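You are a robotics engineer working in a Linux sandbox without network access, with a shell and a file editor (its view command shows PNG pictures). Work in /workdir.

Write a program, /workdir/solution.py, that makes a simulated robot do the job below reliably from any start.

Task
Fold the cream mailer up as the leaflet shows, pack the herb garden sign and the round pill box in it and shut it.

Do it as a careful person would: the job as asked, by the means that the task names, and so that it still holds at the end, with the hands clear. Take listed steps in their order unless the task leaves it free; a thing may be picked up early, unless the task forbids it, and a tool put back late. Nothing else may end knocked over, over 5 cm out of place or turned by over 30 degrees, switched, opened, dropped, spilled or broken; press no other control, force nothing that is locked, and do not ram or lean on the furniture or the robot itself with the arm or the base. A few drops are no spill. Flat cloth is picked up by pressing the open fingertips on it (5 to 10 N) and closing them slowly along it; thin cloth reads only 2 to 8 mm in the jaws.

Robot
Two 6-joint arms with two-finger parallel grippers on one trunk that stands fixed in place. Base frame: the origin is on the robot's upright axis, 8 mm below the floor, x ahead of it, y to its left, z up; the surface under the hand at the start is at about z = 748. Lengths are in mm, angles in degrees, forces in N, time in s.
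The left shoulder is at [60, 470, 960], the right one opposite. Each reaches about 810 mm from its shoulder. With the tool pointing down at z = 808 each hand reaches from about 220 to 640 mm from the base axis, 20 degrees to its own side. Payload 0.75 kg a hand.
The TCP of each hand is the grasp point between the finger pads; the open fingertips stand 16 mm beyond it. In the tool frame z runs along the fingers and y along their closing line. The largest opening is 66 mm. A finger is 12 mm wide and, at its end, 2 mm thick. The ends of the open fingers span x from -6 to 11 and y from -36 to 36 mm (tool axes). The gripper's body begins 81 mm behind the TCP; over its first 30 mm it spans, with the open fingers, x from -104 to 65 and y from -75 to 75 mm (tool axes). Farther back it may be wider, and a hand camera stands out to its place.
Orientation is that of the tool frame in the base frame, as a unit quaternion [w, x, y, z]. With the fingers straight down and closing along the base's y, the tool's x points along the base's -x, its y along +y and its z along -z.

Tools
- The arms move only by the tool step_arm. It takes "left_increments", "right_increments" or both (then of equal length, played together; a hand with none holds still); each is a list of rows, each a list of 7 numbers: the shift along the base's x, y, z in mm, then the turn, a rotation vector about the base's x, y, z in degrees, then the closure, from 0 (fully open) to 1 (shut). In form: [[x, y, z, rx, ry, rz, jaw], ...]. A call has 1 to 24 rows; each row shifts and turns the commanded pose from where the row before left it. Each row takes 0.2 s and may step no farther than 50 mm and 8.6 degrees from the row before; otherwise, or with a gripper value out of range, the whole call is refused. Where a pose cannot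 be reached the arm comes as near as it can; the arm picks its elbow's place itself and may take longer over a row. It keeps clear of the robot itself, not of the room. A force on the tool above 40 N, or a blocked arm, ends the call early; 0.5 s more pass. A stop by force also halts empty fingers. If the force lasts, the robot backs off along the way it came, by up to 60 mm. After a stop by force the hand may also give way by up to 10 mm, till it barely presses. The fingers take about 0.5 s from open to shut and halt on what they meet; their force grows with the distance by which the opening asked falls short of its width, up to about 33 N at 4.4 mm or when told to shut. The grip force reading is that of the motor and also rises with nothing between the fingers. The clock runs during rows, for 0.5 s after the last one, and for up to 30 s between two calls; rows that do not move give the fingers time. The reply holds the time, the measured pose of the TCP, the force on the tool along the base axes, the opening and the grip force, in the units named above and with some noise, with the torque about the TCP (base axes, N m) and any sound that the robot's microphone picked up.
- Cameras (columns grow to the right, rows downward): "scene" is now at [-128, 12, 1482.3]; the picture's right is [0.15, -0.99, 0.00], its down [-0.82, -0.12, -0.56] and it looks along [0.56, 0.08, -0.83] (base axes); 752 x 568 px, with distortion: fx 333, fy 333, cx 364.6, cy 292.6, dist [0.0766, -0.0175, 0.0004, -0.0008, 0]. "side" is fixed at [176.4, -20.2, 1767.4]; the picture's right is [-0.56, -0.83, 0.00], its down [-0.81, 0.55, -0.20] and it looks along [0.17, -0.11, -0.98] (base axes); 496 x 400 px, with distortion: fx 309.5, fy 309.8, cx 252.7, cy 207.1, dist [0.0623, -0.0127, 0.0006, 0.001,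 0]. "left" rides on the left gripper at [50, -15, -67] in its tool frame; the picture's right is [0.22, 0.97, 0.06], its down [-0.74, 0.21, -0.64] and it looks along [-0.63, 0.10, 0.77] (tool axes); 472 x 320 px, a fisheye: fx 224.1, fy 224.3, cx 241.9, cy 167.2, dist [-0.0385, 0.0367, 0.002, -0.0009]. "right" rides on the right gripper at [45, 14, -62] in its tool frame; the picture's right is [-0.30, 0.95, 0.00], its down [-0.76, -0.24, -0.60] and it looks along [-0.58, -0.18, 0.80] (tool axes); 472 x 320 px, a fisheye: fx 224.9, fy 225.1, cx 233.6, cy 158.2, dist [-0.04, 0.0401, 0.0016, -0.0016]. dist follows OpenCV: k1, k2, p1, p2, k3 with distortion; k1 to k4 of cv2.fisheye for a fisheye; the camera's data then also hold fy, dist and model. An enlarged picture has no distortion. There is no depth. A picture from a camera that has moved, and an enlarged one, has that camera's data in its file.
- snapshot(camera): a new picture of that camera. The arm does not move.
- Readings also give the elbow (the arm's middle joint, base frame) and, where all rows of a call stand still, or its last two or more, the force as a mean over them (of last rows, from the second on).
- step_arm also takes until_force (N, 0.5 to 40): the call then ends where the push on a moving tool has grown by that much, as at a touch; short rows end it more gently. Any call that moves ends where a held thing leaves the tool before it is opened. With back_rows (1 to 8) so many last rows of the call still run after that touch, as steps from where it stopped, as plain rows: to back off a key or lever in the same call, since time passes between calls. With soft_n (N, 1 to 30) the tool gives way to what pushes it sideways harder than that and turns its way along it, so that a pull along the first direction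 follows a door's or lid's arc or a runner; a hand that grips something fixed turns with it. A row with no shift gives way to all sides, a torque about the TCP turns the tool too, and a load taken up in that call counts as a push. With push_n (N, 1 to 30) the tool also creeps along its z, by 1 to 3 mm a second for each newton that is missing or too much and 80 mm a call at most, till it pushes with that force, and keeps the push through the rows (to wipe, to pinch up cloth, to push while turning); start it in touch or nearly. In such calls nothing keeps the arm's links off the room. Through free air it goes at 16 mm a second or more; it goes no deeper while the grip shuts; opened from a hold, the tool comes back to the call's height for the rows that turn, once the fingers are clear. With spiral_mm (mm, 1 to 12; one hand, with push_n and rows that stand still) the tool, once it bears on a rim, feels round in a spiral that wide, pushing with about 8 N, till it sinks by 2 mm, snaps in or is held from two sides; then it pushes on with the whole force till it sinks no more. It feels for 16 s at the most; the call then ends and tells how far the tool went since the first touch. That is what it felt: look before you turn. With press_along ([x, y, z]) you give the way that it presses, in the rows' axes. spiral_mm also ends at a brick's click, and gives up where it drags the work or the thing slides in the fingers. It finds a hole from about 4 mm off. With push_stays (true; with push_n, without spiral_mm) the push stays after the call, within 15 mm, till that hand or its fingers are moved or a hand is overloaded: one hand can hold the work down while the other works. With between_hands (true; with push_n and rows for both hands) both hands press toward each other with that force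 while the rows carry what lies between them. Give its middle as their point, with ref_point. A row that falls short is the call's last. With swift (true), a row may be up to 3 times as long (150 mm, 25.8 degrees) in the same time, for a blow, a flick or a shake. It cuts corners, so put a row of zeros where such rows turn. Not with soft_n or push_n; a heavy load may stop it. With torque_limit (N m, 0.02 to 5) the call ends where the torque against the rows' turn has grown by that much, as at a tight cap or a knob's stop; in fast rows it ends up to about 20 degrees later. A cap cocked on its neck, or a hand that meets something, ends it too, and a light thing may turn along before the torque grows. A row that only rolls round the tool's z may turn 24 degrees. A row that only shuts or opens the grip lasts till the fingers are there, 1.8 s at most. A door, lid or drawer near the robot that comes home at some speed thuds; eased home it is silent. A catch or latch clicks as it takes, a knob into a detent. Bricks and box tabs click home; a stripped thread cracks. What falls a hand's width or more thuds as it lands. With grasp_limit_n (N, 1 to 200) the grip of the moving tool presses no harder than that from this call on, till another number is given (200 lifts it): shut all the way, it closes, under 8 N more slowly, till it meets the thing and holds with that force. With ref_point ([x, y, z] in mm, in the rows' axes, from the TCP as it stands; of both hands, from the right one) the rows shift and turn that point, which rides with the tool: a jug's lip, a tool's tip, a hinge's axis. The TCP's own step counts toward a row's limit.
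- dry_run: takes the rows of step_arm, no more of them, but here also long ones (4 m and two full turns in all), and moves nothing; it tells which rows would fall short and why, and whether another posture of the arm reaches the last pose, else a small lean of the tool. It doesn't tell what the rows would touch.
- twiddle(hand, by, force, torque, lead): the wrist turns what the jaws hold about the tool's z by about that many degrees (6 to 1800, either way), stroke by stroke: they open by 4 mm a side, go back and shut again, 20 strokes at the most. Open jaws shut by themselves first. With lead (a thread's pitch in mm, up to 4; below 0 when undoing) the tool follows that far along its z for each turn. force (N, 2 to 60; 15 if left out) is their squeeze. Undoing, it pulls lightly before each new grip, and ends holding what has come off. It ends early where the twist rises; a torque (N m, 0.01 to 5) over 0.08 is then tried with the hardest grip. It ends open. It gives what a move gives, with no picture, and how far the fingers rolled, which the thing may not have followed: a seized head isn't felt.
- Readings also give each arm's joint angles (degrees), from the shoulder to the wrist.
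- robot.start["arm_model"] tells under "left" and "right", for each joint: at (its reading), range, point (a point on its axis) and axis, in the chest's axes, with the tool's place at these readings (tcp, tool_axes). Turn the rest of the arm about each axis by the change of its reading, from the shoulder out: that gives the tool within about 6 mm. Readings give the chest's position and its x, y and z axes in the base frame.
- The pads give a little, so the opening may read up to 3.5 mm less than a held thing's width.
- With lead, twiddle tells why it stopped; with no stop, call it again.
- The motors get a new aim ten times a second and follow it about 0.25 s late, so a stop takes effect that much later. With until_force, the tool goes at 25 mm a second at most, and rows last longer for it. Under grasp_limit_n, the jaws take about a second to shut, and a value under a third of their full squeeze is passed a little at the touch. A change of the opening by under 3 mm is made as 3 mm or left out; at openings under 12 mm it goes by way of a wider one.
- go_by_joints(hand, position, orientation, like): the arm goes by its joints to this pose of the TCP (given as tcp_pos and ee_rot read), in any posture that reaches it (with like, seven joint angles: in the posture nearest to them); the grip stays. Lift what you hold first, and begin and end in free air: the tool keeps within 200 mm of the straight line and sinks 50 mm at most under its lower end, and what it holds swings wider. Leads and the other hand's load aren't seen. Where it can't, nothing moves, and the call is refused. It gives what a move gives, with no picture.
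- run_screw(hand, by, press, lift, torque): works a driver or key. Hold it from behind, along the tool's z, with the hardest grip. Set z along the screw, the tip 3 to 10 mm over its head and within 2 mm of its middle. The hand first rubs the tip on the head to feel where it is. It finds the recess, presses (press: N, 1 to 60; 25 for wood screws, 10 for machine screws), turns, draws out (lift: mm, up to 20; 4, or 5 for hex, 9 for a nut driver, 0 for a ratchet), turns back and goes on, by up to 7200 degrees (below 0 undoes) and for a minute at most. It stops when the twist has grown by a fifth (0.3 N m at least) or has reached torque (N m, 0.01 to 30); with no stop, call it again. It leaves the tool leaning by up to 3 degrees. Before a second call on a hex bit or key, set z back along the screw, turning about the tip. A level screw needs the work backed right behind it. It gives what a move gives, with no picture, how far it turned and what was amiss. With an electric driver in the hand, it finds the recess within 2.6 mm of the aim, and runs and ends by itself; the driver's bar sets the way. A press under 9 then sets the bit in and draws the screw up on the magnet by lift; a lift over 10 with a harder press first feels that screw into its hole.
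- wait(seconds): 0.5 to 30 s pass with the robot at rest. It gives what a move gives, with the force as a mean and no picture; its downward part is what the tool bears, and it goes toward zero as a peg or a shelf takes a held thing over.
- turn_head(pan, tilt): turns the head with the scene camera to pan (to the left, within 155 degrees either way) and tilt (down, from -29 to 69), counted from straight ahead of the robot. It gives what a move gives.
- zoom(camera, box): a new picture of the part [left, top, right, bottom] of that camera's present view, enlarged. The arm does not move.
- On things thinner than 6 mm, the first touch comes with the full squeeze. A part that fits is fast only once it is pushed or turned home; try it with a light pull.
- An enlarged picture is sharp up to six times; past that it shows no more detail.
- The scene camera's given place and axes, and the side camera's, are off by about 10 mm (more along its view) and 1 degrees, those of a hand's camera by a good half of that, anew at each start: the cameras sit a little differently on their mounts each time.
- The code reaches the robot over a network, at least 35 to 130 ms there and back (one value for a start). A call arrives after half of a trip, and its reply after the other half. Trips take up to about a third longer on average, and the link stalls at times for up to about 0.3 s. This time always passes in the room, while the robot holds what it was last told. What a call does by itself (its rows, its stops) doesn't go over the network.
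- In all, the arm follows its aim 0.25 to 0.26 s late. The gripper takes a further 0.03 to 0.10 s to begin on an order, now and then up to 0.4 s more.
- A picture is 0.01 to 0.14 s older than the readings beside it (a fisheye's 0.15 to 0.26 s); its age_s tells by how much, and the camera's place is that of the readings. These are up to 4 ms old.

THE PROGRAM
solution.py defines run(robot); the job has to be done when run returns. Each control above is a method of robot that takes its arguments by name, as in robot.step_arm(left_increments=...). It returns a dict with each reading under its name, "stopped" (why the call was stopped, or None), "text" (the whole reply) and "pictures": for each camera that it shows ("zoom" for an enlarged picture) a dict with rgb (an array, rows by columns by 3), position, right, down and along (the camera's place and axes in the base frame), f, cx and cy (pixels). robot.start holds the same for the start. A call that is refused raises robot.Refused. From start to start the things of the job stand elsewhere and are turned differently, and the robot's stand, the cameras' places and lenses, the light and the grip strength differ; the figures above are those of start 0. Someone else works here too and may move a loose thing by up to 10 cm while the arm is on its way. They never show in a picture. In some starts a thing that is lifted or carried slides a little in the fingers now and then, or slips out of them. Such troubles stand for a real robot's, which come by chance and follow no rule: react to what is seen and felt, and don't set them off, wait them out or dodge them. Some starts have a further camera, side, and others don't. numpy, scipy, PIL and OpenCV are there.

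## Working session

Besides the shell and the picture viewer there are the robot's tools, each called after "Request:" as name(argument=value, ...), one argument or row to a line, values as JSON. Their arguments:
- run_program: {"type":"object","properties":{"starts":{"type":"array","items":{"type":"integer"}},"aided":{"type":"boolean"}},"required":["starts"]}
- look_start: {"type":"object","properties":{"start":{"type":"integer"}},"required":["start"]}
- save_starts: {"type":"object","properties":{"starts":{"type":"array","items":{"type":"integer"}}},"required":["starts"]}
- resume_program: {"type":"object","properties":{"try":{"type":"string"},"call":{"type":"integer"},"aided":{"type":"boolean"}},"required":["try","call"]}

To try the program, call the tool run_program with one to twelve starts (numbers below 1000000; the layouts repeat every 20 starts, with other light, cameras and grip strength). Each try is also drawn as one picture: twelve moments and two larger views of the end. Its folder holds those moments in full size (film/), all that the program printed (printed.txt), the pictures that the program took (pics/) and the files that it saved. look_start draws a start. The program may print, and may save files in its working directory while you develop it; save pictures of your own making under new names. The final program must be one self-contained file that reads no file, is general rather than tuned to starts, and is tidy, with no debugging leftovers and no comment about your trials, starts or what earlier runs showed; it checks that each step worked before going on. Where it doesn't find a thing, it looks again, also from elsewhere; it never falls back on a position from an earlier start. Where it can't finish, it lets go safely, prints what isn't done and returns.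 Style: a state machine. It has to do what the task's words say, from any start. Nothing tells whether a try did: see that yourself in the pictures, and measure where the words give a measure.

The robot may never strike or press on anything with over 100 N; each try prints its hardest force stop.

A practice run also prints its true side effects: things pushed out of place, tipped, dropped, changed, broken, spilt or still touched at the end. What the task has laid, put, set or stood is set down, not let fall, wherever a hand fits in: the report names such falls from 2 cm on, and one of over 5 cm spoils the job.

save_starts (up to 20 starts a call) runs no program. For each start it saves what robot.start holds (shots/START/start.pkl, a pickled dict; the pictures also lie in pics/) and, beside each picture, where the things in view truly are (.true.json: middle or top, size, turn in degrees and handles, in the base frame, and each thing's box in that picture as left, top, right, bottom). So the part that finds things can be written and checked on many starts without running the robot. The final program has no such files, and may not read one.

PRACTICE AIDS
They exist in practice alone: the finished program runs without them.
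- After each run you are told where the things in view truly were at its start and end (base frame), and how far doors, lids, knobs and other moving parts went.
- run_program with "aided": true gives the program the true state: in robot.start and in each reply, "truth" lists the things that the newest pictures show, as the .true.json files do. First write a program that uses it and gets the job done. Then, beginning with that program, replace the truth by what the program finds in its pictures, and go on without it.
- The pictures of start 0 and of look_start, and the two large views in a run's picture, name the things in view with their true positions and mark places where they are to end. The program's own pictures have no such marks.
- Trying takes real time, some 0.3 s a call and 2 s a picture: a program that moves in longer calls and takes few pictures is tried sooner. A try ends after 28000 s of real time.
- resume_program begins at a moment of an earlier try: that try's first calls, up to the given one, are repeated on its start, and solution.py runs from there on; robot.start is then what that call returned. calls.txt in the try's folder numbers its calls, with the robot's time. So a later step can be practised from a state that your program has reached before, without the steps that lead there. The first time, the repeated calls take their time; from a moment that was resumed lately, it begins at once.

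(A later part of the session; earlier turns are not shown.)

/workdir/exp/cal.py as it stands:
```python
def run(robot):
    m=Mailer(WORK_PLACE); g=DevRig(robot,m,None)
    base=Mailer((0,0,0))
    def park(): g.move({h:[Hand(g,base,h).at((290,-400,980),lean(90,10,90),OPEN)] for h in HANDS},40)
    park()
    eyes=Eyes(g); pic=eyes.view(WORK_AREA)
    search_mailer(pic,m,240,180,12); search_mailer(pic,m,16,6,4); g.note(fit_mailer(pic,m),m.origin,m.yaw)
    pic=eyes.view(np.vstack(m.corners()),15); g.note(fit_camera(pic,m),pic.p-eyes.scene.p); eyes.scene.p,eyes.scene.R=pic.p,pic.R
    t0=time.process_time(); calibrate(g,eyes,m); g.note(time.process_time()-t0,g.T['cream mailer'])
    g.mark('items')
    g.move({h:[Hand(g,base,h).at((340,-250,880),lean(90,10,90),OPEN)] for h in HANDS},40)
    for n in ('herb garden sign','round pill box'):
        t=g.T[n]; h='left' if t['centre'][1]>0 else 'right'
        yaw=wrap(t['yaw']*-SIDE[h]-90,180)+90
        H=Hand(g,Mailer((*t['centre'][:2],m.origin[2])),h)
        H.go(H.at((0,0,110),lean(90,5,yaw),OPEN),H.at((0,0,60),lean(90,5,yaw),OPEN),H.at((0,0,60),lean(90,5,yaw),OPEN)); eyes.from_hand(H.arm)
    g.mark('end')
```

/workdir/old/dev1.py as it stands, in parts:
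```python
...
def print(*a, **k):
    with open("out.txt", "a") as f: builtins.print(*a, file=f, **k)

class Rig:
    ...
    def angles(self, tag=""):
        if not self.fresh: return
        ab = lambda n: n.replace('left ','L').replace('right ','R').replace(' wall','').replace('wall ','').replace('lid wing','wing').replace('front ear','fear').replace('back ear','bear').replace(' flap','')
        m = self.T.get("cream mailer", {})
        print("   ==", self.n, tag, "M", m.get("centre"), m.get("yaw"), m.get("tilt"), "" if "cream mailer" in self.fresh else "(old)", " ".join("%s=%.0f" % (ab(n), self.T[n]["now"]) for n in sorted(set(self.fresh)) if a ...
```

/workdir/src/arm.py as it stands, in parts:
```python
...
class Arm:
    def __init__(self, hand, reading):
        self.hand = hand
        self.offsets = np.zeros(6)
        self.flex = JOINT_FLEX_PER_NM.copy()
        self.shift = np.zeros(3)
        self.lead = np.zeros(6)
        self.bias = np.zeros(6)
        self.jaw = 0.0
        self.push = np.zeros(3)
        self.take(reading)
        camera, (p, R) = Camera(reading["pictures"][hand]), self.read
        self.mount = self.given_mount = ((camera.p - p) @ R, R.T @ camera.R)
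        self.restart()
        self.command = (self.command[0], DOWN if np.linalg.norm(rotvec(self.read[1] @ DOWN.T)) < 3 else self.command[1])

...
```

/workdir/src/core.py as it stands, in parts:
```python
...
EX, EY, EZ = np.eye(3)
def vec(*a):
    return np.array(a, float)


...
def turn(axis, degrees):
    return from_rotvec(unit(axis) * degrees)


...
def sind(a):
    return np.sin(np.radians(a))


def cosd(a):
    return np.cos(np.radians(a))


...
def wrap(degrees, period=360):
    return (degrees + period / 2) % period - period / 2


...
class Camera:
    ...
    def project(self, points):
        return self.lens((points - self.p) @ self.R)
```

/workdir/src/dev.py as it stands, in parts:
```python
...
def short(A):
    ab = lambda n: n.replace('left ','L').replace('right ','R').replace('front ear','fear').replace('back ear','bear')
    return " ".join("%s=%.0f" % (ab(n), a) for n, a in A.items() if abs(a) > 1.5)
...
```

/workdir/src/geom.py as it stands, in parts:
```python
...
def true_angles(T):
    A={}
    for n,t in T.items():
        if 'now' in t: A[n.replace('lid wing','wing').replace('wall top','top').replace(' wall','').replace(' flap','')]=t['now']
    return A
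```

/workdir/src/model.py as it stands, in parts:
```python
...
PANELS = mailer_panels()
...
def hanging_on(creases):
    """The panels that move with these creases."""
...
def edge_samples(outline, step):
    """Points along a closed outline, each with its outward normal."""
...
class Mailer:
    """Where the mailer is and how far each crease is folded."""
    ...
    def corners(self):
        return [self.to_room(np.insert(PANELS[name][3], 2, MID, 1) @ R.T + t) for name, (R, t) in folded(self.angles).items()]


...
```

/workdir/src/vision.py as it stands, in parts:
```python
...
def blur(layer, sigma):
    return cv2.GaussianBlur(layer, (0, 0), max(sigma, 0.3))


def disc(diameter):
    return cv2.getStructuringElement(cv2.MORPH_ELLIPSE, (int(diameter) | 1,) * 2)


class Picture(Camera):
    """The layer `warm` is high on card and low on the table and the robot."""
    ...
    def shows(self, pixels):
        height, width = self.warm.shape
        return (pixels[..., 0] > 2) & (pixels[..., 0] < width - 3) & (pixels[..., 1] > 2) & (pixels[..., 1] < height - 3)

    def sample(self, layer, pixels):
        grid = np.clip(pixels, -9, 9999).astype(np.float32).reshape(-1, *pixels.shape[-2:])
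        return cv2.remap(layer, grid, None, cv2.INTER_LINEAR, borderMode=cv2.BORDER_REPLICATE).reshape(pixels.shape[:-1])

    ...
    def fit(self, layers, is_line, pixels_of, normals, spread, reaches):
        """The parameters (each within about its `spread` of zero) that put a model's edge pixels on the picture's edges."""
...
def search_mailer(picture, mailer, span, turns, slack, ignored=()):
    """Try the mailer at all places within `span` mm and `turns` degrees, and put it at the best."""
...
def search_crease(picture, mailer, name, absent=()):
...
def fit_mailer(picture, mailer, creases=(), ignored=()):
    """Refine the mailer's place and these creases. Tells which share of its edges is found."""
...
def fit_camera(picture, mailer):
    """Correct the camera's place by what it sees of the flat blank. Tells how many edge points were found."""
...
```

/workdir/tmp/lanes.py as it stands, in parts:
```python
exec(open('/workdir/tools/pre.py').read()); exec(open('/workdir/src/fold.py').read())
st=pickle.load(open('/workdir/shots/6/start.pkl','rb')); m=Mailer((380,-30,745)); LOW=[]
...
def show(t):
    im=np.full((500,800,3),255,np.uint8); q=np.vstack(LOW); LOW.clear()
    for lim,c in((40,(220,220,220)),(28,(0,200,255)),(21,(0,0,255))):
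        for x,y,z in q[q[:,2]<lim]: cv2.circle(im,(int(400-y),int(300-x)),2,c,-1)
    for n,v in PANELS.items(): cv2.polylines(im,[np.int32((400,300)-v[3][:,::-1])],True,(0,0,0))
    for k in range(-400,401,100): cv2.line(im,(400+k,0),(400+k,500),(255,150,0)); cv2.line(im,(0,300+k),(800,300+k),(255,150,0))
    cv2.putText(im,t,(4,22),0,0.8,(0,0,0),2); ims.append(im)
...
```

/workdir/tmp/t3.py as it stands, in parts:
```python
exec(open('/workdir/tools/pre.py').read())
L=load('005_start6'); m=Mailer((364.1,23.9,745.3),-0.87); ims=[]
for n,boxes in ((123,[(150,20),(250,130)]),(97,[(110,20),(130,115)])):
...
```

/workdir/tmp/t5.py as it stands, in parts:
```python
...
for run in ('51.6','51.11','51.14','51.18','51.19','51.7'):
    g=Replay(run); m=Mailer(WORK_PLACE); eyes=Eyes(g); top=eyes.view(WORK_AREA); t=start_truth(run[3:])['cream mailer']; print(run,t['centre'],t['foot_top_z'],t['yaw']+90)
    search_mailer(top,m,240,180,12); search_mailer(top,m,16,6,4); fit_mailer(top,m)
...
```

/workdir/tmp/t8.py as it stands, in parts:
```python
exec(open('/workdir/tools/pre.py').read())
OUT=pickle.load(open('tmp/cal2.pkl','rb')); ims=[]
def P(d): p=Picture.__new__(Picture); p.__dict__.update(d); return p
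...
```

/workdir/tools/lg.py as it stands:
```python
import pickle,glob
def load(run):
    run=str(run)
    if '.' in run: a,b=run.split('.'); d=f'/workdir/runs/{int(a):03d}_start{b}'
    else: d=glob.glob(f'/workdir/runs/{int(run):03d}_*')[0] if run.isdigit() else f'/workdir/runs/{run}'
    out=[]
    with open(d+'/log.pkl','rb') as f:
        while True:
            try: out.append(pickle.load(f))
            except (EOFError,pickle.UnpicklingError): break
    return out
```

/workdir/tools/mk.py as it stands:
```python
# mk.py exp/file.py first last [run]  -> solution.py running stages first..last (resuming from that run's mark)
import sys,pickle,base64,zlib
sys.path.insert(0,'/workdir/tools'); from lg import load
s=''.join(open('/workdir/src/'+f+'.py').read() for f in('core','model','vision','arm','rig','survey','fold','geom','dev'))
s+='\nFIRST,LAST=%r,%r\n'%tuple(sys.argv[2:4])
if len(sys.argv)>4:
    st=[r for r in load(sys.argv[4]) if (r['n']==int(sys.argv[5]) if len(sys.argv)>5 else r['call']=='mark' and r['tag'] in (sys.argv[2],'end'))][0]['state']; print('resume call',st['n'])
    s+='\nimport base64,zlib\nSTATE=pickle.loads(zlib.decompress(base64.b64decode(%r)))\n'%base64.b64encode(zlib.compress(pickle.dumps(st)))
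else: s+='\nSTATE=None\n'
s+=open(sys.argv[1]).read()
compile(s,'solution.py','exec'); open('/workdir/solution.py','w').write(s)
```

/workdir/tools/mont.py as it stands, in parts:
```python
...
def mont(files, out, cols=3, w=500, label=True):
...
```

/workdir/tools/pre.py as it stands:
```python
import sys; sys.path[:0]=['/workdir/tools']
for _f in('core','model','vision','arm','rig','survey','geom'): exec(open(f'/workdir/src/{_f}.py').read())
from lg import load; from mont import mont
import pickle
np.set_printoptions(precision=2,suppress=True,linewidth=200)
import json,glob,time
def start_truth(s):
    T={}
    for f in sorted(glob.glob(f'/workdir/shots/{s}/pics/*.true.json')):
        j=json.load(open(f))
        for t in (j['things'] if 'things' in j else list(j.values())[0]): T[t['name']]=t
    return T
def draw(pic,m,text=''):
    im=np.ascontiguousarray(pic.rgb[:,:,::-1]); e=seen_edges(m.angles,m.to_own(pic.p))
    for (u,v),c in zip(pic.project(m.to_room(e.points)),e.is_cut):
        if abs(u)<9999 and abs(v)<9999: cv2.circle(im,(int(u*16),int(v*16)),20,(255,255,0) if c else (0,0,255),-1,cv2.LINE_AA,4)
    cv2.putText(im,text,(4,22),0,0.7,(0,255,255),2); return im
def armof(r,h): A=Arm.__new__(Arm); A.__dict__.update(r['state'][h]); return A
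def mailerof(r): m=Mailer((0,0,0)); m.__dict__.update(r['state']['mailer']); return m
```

View /workdir/tmp/m.png

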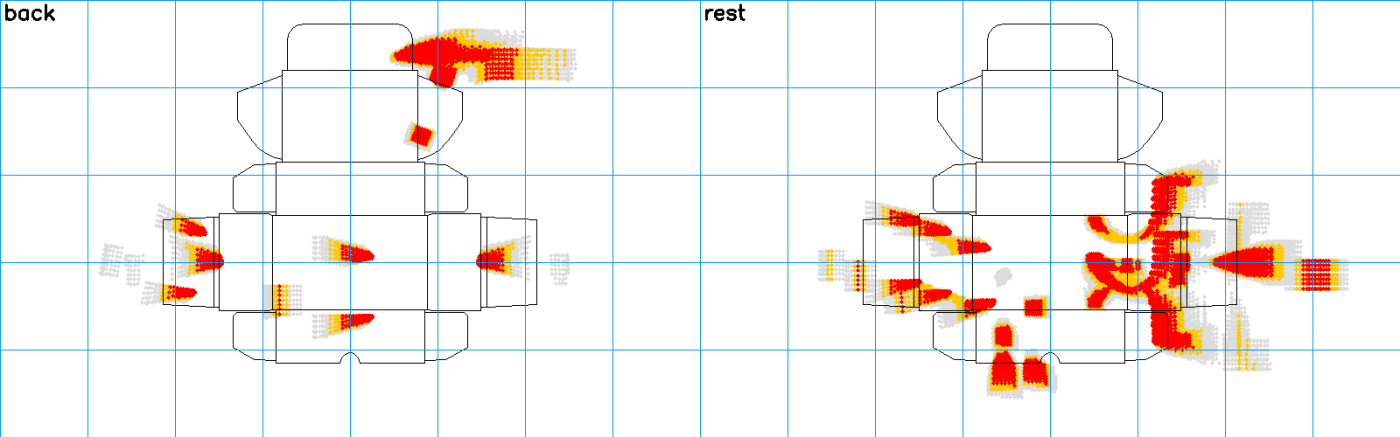

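```bash
cd /workdir && cat > src/things.py <<'E'


# ----------------------------------------------------------------------------
# The table and the things to be packed.
# ----------------------------------------------------------------------------

CELL = 4
ITEM_HEIGHT = 16.5


def level_grid(low, high, z):
    x, y = np.mgrid[low[0]:high[0]:CELL, low[1]:high[1]:CELL]
    return np.dstack([x, y, np.full(x.shape, float(z))])


def hull(points):
    return cv2.convexHull(np.float32(points[:, :2]))


def depth_in(polygon, point):
    """How far a point lies inside a polygon; negative outside."""
    return cv2.pointPolygonTest(polygon, (float(point[0]), float(point[1])), True)


class Item:
    """A flat lilac-grey thing whose outline is a rectangle with round corners."""

    def __init__(self, name, length, width, corner):
        self.name, self.length, self.width, self.is_round = name, length, width, length == width
        self.origin, self.yaw, self.size, self.packed = None, 0.0, 1.0, False
        outline = [((length / 2 - corner) * np.sign(cosd(a)) + corner * cosd(a), (width / 2 - corner) * np.sign(sind(a)) + corner * sind(a))
                   for a in (np.arange(6, 360, 12) if self.is_round else (1, 89, 91, 179, 181, 269, 271, 359))]
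        self.rim, self.normals = np.split(edge_samples(np.array(outline), 7.0) * (1, 1, 0, 1, 1, 0), 2, 1)

    def outline(self):
        return self.origin + self.size * self.rim @ turn(EZ, -self.yaw)

    def silhouette(self, eye, origin, yaw, size=1.0):
        points, normals = origin + size * self.rim @ turn(EZ, -yaw), self.normals @ turn(EZ, -yaw)
        return points + EZ * ITEM_HEIGHT * (((points - eye) * normals).sum(-1, keepdims=True) > 0), normals

    def find(self, picture, places, enough):
        """Look for the item at these places; `enough` is the share of its outline that has to show."""
        lilac = (0.25 * picture.red + 0.75 * picture.blue - picture.green) / 0.1
        places = places[picture.shows(picture.project(places))]
        if len(places) < 2:
            return False
        scale = picture.scale(places.mean(0))
        soft = blur(lilac, 1.5 * scale)
        ring = np.array([(cosd(a), sind(a), 0) for a in range(0, 360, 45)])
        within, around = (picture.sample(soft, picture.project(places[:, None] + EZ * ITEM_HEIGHT / 2 + ring * r)) for r in (15, 50))
        places = places[np.argsort(np.median(around, 1) - np.percentile(within, 25, axis=1))[:600]]

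        def score(yaw):
            points, normals = self.silhouette(picture.p, places[:, None], yaw)
            inner, outer = (picture.sample(soft, picture.project(points + normals * d)) for d in (-5, 5))
            return np.tanh(inner - outer).mean(1)

        yaws = [0] if self.is_round else np.arange(0, 180, 7.5)
        scores = np.array([score(yaw) for yaw in yaws])
        i, j = np.unravel_index(np.argmax(scores), scores.shape)

        def changed(x):
            return places[j] + (x[0], x[1], 0), yaws[i] + x[2], 1 + x[3] / 100

        points, normals = self.silhouette(picture.p, places[j], yaws[i])
        x, found, _ = picture.fit([blur(lilac, 0.8)] * 2, np.zeros(len(points), bool),
                                  lambda x: picture.project(self.silhouette(picture.p, *changed(x))[0] * (1, 1, 0) + points * EZ),
                                  picture.project(points + normals) - picture.project(points),
                                  (5, 5, 0.01 if self.is_round else 5, 6), np.maximum(2, vec(6, 4, 2) * picture.scale(places[j])))
        self.debug = (round(scores[i, j], 2), round(found.mean(), 2))
        if found.mean() < enough or scores[i, j] < 0.7 * enough or abs(x[3]) > 18:
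            return False
        self.origin, self.yaw, self.size = changed(x)
        return True


class Table:
    """The top's outline, and what stands on it behind the mailer."""

    def __init__(self, picture, mailer, items):
        grid = level_grid((200, -560), (860, 560), mailer.origin[2])
        green = picture.sample(blur(picture.green - (picture.red + picture.blue) / 2, 1), picture.project(grid))
        bare = cv2.morphologyEx(np.uint8(green > np.percentile(green, 75) - 0.05), cv2.MORPH_OPEN, disc(5))
        parts, _ = ndimage.label(bare)
        self.top = hull(grid[parts == 1 + np.argmax(np.bincount(parts.ravel())[1:])])
        loose = [hull(np.vstack(mailer.corners()))] + [hull(item.outline()) for item in items if item.origin is not None]
        taken = cv2.morphologyEx(1 - bare, cv2.MORPH_OPEN, disc(7)) > 0
        self.obstacles = np.array([(9999, 0, 0)] + [point for point in grid[taken & (grid[..., 0] > 500)] if depth_in(self.top, point) > 12
                                                    and all(depth_in(thing, point) < -18 for thing in loose)])

    def clearance(self, points):
        return np.linalg.norm(self.obstacles[:, None, :2] - points[:, :2], axis=-1).min()
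E
sed -i "s/'survey','fold'/'survey','things','fold'/" tools/mk.py; sed -i "s/'survey','geom'/'survey','things','geom'/" tools/pre.py
cat > tmp/t9.py <<'E'
exec(open('/workdir/tools/pre.py').read())
np.set_printoptions(precision=1)
OUT=pickle.load(open('tmp/cal2.pkl','rb')); ims=[]
def P(d): p=Picture.__new__(Picture); p.__dict__.update(d); return p
for run,(top,md,H) in OUT.items():
    pic=P(top); m=Mailer((0,0,0)); m.__dict__.update(md); z=m.origin[2]; T=start_truth(run[3:]); d=m.origin-T['cream mailer']['centre']
    items=[Item('herb garden sign',79,46,6),Item('round pill box',51,51,25.5)]
    for it,h in zip(items,H or (None,None)):
        G=level_grid((200,-500),(640,500),z).reshape(-1,3); t=T[it.name]; t0=time.time()
        if it.is_round and items[0].origin is not None: G=G[np.linalg.norm(G-items[0].origin,axis=1)>45]
        ok=it.find(pic,G,0.5); o=[run,it.name[:5],ok,it.debug,round(time.time()-t0,1)]
        if ok: o+=[(it.origin-t['centre']-d)[:2],round(wrap(it.yaw-t['yaw'],180))*(not it.is_round),round(it.size*it.length-t['size'][0],1)]
        if h and ok:
            ok=it.find(P(h),level_grid(it.origin-130,it.origin+130,z).reshape(-1,3),0.7); o+=['| hand',ok,it.debug,(it.origin-t['centre']-d)[:2],round(wrap(it.yaw-t['yaw'],180))*(not it.is_round),round(it.size*it.length-t['size'][0],1)]
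        import copy; c=copy.copy(it); 
        for k in items: G=G[np.linalg.norm((G-T[k.name]['centre'])[:,:2],axis=1)>45]
        o+=['| false',c.find(pic,G,0.5),c.debug]
        print(*o)
    t0=time.time(); tb=Table(pic,m,items); print(time.time()-t0,len(tb.obstacles))
    im=np.ascontiguousarray(pic.rgb[:,:,::-1]); cv2.polylines(im,[np.int32(pic.project(np.insert(tb.top[:,0],2,z,1)))],True,(0,0,255),2)
    for p in pic.project(tb.obstacles[1:]): cv2.circle(im,tuple(np.int32(p)),1,(255,0,0),-1)
    ims.append(im)
mont(ims,'/workdir/tmp/m.png',3,450)
E
python3 tmp/t9.py
```

```text
51.6 herb  True (np.float32(0.92), np.float64(1.0)) 0.1 [5.3 2.7] 0 -2.1 | hand True (np.float32(0.94), np.float64(0.91)) [2.  3.6] 0 -0.4 | false False (np.float32(0.42), np.float64(0.32))
51.6 round False (np.float32(0.93), np.float64(0.3)) 0.0 | false False (np.float32(0.36), np.float64(0.4))
0.021704673767089844 3335
51.11 herb  True (np.float32(0.93), np.float64(0.91)) 0.1 [0.5 1.1] 0 -5.3 | hand True (np.float32(0.94), np.float64(0.91)) [-0.7 -0.2] 0 -2.5 | false False (np.float32(0.41), np.float64(0.47))
51.11 round True (np.float32(0.96), np.float64(0.93)) 0.0 [ 2.3 -0.7] 0 -2.0 | hand True (np.float32(0.97), np.float64(0.77)) [ 1.  -1.9] 0 -0.2 | false False (np.float32(0.33), np.float64(0.27))
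0.033567190170288086 5057
51.14 herb  True (np.float32(0.86), np.float64(0.91)) 0.1 [1.9 1.2] 2 -3.2 | hand True (np.float32(0.94), np.float64(0.85)) [ 0.5 -0.4] 0 -1.1 | false False (np.float32(0.4), np.float64(0.44))
51.14 round False (np.float32(0.67), np.float64(0.17)) 0.0 | false False (np.float32(0.39), np.float64(0.23))
0.027758359909057617 5502
51.18 herb  False (np.float32(0.87), np.float64(0.44)) 0.1 | false False (np.float32(0.53), np.float64(0.44))
51.18 round True (np.float32(0.96), np.float64(0.93)) 0.0 [0.7 1.3] 0 -4.1 | hand False (np.float32(0.97), np.float64(0.57)) [0.7 1.3] 0 -4.1 | false False (np.float32(0.48), np.float64(0.27))
0.01960468292236328 4063
51.19 herb  True (np.float32(0.86), np.float64(0.76)) 0.1 [2.2 0.5] 0 -5.2 | hand True (np.float32(0.89), np.float64(0.88)) [0.4 0.5] 0 -1.7 | false False (np.float32(0.37), np.float64(0.29))
51.19 round True (np.float32(0.89), np.float64(0.57)) 0.0 [-0.4 -2.2] 0 -0.3 | hand True (np.float32(0.93), np.float64(0.73)) [ 0.6 -0.9] 0 -0.2 | false False (np.float32(0.31), np.float64(0.1))
0.03144383430480957 6901
51.7 herb  True (np.float32(0.59), np.float64(0.68)) 0.1 [-2.4  3. ] -1 0.3 | false False (np.float32(0.37), np.float64(0.03))
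51.7 round False (np.float32(0.79), np.float64(0.33)) 0.0 | false False (np.float32(0.3), np.float64(0.07))
0.027974605560302734 6809
```

View /workdir/tmp/m.png

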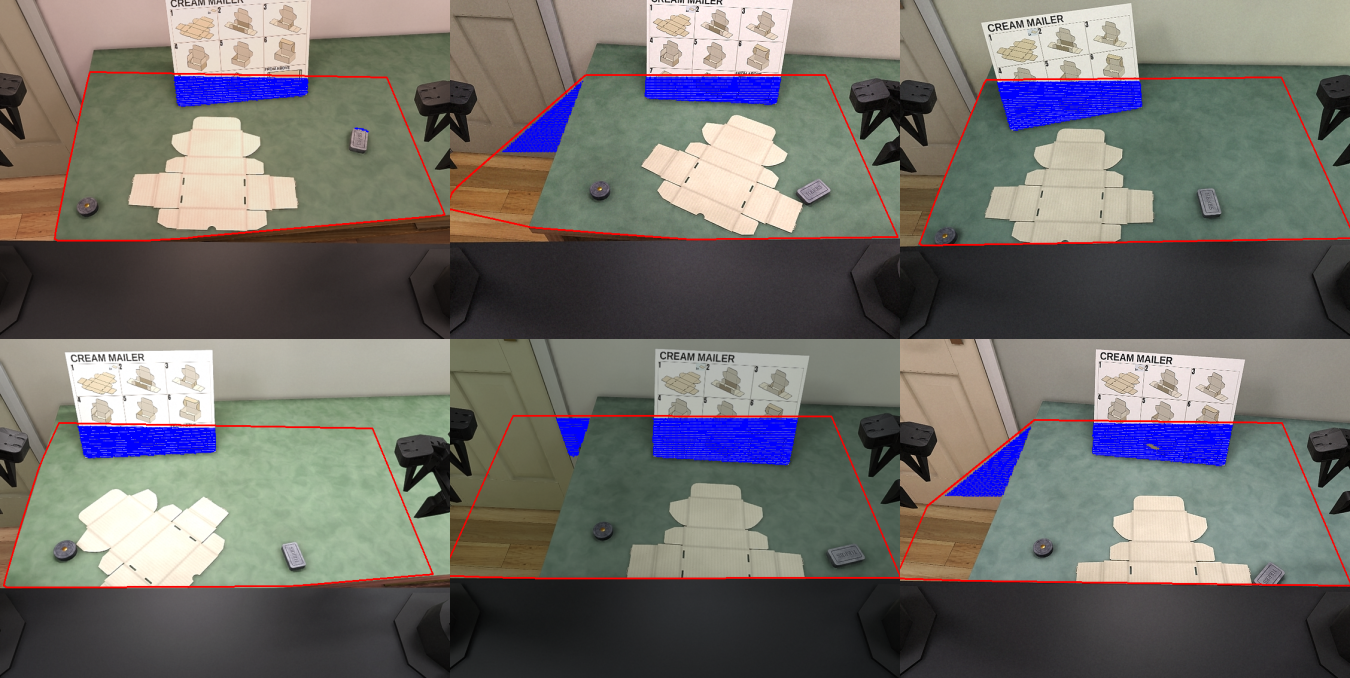

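```bash
cd /workdir && python3 - <<'E'
s=open('src/things.py').read()
s=s.replace("picture.green - (picture.red + picture.blue) / 2, 1)","picture.green - picture.red, 1)").replace("75) - 0.05)","75) - 0.1)")
s=s.replace("x, found, _ = picture.fit([blur(lilac, 0.8)] * 2","x, _, _ = picture.fit([3 * blur(lilac, 1.2)] * 2")
s=s.replace("""        self.debug = (round(scores[i, j], 2), round(found.mean(), 2))
        if found.mean() < enough or scores[i, j] < 0.7 * enough or abs(x[3]) > 18:
            return False
""","")
s=s.replace("""scores.shape)

        def changed""","""scores.shape)
        self.debug = round(float(scores[i, j]), 2)
        if scores[i, j] < enough:
            return False

        def changed""")
s=s.replace("""                                  lambda x: pic""","""                              lambda x: pic""").replace("""                                  picture.project(points + n""","""                              picture.project(points + n""").replace("""                                  (5, 5, 0.01""","""                              (5, 5, 0.01""")
s=s.replace("< -18 for","< -25 for")
open('src/things.py','w').write(s)
E
sed -i 's/pic,G,0.5)/pic,G,0.55)/g; s/print(time.time()-t0,len(tb.obstacles))/print(len(tb.obstacles),tb.obstacles[1:].min(0),tb.top[:,0].min(0),tb.top[:,0].max(0))/' tmp/t9.py; python3 tmp/t9.py
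```

```text
51.6 herb  True 0.92 0.1 [5.3 2.7] 0 -2.2 | hand True 0.94 [2.  3.6] 0 -0.5 | false False 0.42
51.6 round True 0.93 0.0 [ 0.5 -3.1] 0 1.8 | hand True 0.96 [-4.9 -3. ] 0 1.6 | false False 0.36
3256 [ 692.  -280.   743.3] [ 220. -560.] [856. 468.]
51.11 herb  True 0.93 0.1 [0.5 1. ] 0 -5.4 | hand True 0.94 [-0.7 -0.2] 0 -2.6 | false False 0.41
51.11 round True 0.96 0.0 [ 2.5 -0.7] 0 -2.1 | hand True 0.97 [ 1.1 -1.9] 0 -0.3 | false False 0.33
3477 [ 704.  -396.   747.6] [ 220. -560.] [856. 332.]
51.14 herb  True 0.86 0.1 [1.9 1.3] 1 -3.2 | hand True 0.94 [ 0.5 -0.4] 0 -1.1 | false False 0.4
51.14 round True 0.67 0.0 [1.5 2.3] 0 1.8 | hand True 0.96 [-0.6 -1.9] 0 0.1 | false False 0.39
5478 [608.  -56.  732.4] [ 220. -560.] [856. 504.]
51.18 herb  True 0.87 0.1 [6.8 5. ] 1 3.8 | hand True 0.88 [-1.8  2.2] 0 4.9 | false False 0.53
51.18 round True 0.96 0.0 [0.5 1.3] 0 -3.9 | hand True 0.97 [-2.2 -0.2] 0 -3.5 | false False 0.48
3957 [688.    4.  731.5] [ 224. -560.] [856. 556.]
51.19 herb  True 0.86 0.1 [2.3 0.4] -1 -5.4 | hand True 0.89 [0.4 0.6] 0 -1.7 | false False 0.37
51.19 round True 0.89 0.0 [-0.3 -2.1] 0 -0.4 | hand True 0.93 [ 0.5 -0.9] 0 -0.2 | false False 0.31
5984 [ 620.  -432.   729.2] [ 228. -560.] [856. 312.]
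51.7 herb  True 0.59 0.1 [-2.3  3. ] -1 0.0 | false False 0.37
51.7 round True 0.79 0.0 [1.4 0.9] 0 0.8 | false False 0.3
5146 [ 640.  -376.   733.9] [ 224. -560.] [856. 372.]
```

```bash
cd /workdir && cat > tmp/t10.py <<'E'
exec(open('/workdir/tools/pre.py').read())
np.set_printoptions(precision=1)
ab = lambda n: n.replace('left ','L').replace('right ','R').replace('front ear','fear').replace('back ear','bear')
m=Mailer((364.1,23.9,745.3),-0.87)
z=[r for r in load('005_start6') if 'zoom' in (r.get('pictures') or {})][0]; cam=Picture(z['pictures']['zoom']); print(fit_camera(cam,m))
D=[]
for run in (38,39,42,43,44,46,47,49):
    for r in load(run):
        if r['call']=='zoom' and r['tag']=='look':
            T=r['state']['T']; t=T['cream mailer']; D.append((f"{run}/{r['n']}",r['pictures']['zoom'],t['centre'][:2],t['yaw']+90,true_angles(T)))
pickle.dump((cam.p,cam.R,D),open('tmp/looks.pkl','wb')); print(len(D))
E
python3 tmp/t10.py; cat >> src/vision.py <<'E'


def track(picture, mailer, changed, span):
    """Follow the mailer after these creases were worked on. Tells which share of its edges is found."""
    moved = hanging_on(changed)
    if span > 20:
        search_mailer(picture, mailer, span, 40, 10, moved)
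    search_mailer(picture, mailer, 18, 7, 3, moved)
    fit_mailer(picture, mailer, (), moved)
    for index, name in enumerate(changed):
        search_crease(picture, mailer, name, hanging_on(changed[index + 1:]))
    creases = [name for name, angle in mailer.angles.items() if angle or name in changed]
    fit_mailer(picture, mailer, creases)
    return fit_mailer(picture, mailer, creases)
E
cat > tmp/t11.py <<'E'
exec(open('/workdir/tools/pre.py').read())
np.set_printoptions(precision=1)
ab = lambda n: n.replace('left ','L').replace('right ','R').replace('front ear','fear').replace('back ear','bear')
p,R,D=pickle.load(open('tmp/looks.pkl','rb')); prev={}; ims=[]; rng=np.random.default_rng(0)
for tag,z,c,yaw,A in D:
    pic=Picture(z); pic.p,pic.R=p,R; m=Mailer((*(c+rng.normal(0,5,2)),745.3),yaw+rng.normal(0,2))
    ch=[n for n in PANELS if abs(A.get(n,0)-prev.get(n,0))>4 and 'top' not in n]
    m.angles.update({n:a*(abs(a)>2) for n,a in prev.items()}); m.angles.update({n:a*(a>2) for n,a in A.items() if 'top' in n}); t0=time.time()
    q=track(pic,m,ch,0); prev=A
    print(tag,'%.2f %.1fs'%(q,time.time()-t0),m.origin[:2]-c,'%.1f'%(m.yaw-yaw),' '.join(f"{ab(n)}{'*' if n in ch else ' '}{a:.0f}/{A.get(n,0):.0f}" for n,a in m.angles.items() if n in ch or abs(a-A.get(n,0))>4))
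    if tag in sys.argv: ims.append(draw(pic,m,tag))
if ims: mont(ims,'/workdir/tmp/m.png',3,520)
E
python3 tmp/t11.py
```

```text
282
26
38/74 0.64 0.2s [ 0.4 -0.1] -0.1 front*74/75 back*76/72
38/81 0.75 0.2s [0.1 0.1] -0.2 back*68/66 Rbear*87/86
38/88 0.72 0.2s [0.2 0.1] -0.2 front*68/69 Rfear*86/85
38/92 0.73 0.1s [0.1 0.8] -0.0 
38/99 0.73 0.1s [-0.   0.5] 0.1 Lbear*87/87
38/106 0.72 0.1s [0.2 0.5] 0.2 Lfear*87/86
39/110 0.61 0.1s [0.3 0.2] 0.2 
39/117 0.59 0.2s [-0.4  0.3] 0.3 Rinner*17/17
39/124 0.66 0.2s [0.2 0.2] 0.2 Router*44/44
39/127 0.80 0.1s [-0.2  0.2] 0.3 
39/133 0.68 0.2s [-0.4  0.4] 0.1 front*83/83 back*74/73
42/155 0.56 0.4s [-0.2  0.4] 0.2 back*92/91 Rfear*84/90 Router*90/90 Rinner*115/107
43/161 0.64 0.2s [0.1 0.6] 0.2 Rinner*21/97
43/162 0.64 0.1s [0.2 0.5] 0.2 
43/169 0.63 0.2s [-0.4  0.5] -0.2 Louter*1/6 Linner*17/20
43/176 0.65 0.2s [ 0.1 -0. ] -0.5 Lbear*88/90 Louter*43/43
43/203 0.71 0.2s [-0.5  0. ] -0.4 Louter*48/48 Linner*80/75
44/185 0.60 0.2s [-0.3  0.6] 0.3 Linner*18/20
46/205 0.67 0.2s [0.3 1.2] 0.3 Lfear 84/90 Lbear 85/90 Louter*90/90 Linner*111/98
47/208 0.60 0.1s [-0.3  0.7] 0.4 
47/219 0.74 0.2s [-0.8  0.2] -0.3 tuck*61/119
47/222 0.59 0.2s [-0.2 -0.1] 0.5 tuck*61/61
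47/233 0.70 0.2s [-0.7  0.6] -0.4 Rwing*92/92
47/236 0.59 0.1s [-0.1  0. ] -0.1 
47/247 0.66 0.2s [-0.  1.] -0.0 Lwing*91/89
49/259 0.60 0.3s [-0.4 -1.4] 0.2 lid*39/91 tuck*34/88
```

```bash
cd /workdir; df -h /workdir | tail -1; du -sh runs; ls runs/051_start6 runs/051_start6/pics | head -24 | tr '\n' ' '; head -8 runs/051_start6/calls.txt | cut -c1-150; ls runs/049_start6/pics | tr '\n' ' '; python3 - <<'E'
import sys; sys.path.insert(0,'/workdir/tools')
from lg import load
for r in load('51.6')[2:5]: print(r['call'],r['text'][:200],r.get('taken'),[ (k,[x for x in p if x!='rgb']) for k,p in r['pictures'].items()])
E
```

```text
/dev/vda        252G  3.0G   79G   4% /
1.3G	runs
runs/051_start6: calls.txt film film.png log.pkl out.txt pics printed.txt solution.py  runs/051_start6/pics: 000_left.json 000_left.png 000_right.json 000_right.png 000_scene.json 000_scene.png 000_side.json 000_side.png 003_scene.json 003_scene.png 004_zoom.json 004_zoom.png 005_zoom.json 1 3.2 s step_arm
2 4.3 s turn_head
3 4.4 s snapshot
4 4.5 s zoom
5 7.0 s zoom
6 9.1 s step_arm
7 9.2 s snapshot
8 9.3 s snapshot
306_zoom.json 306_zoom.png 309_zoom.json 309_zoom.png 311_zoom.json 311_zoom.png 313_zoom.json 313_zoom.png 315_zoom.json 315_zoom.png 318_zoom.json 318_zoom.png snapshot taken  [('scene', ['position', 'right', 'down', 'along', 'f', 'cx', 'cy', 'fy', 'dist', 'model', 'age_s'])]
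zoom 1.71 times; it has an f, cx and cy of its own None [('zoom', ['position', 'right', 'down', 'along', 'f', 'cx', 'cy', 'age_s'])]
zoom 4.36 times; it has an f, cx and cy of its own None [('zoom', ['position', 'right', 'down', 'along', 'f', 'cx', 'cy', 'age_s'])]
```

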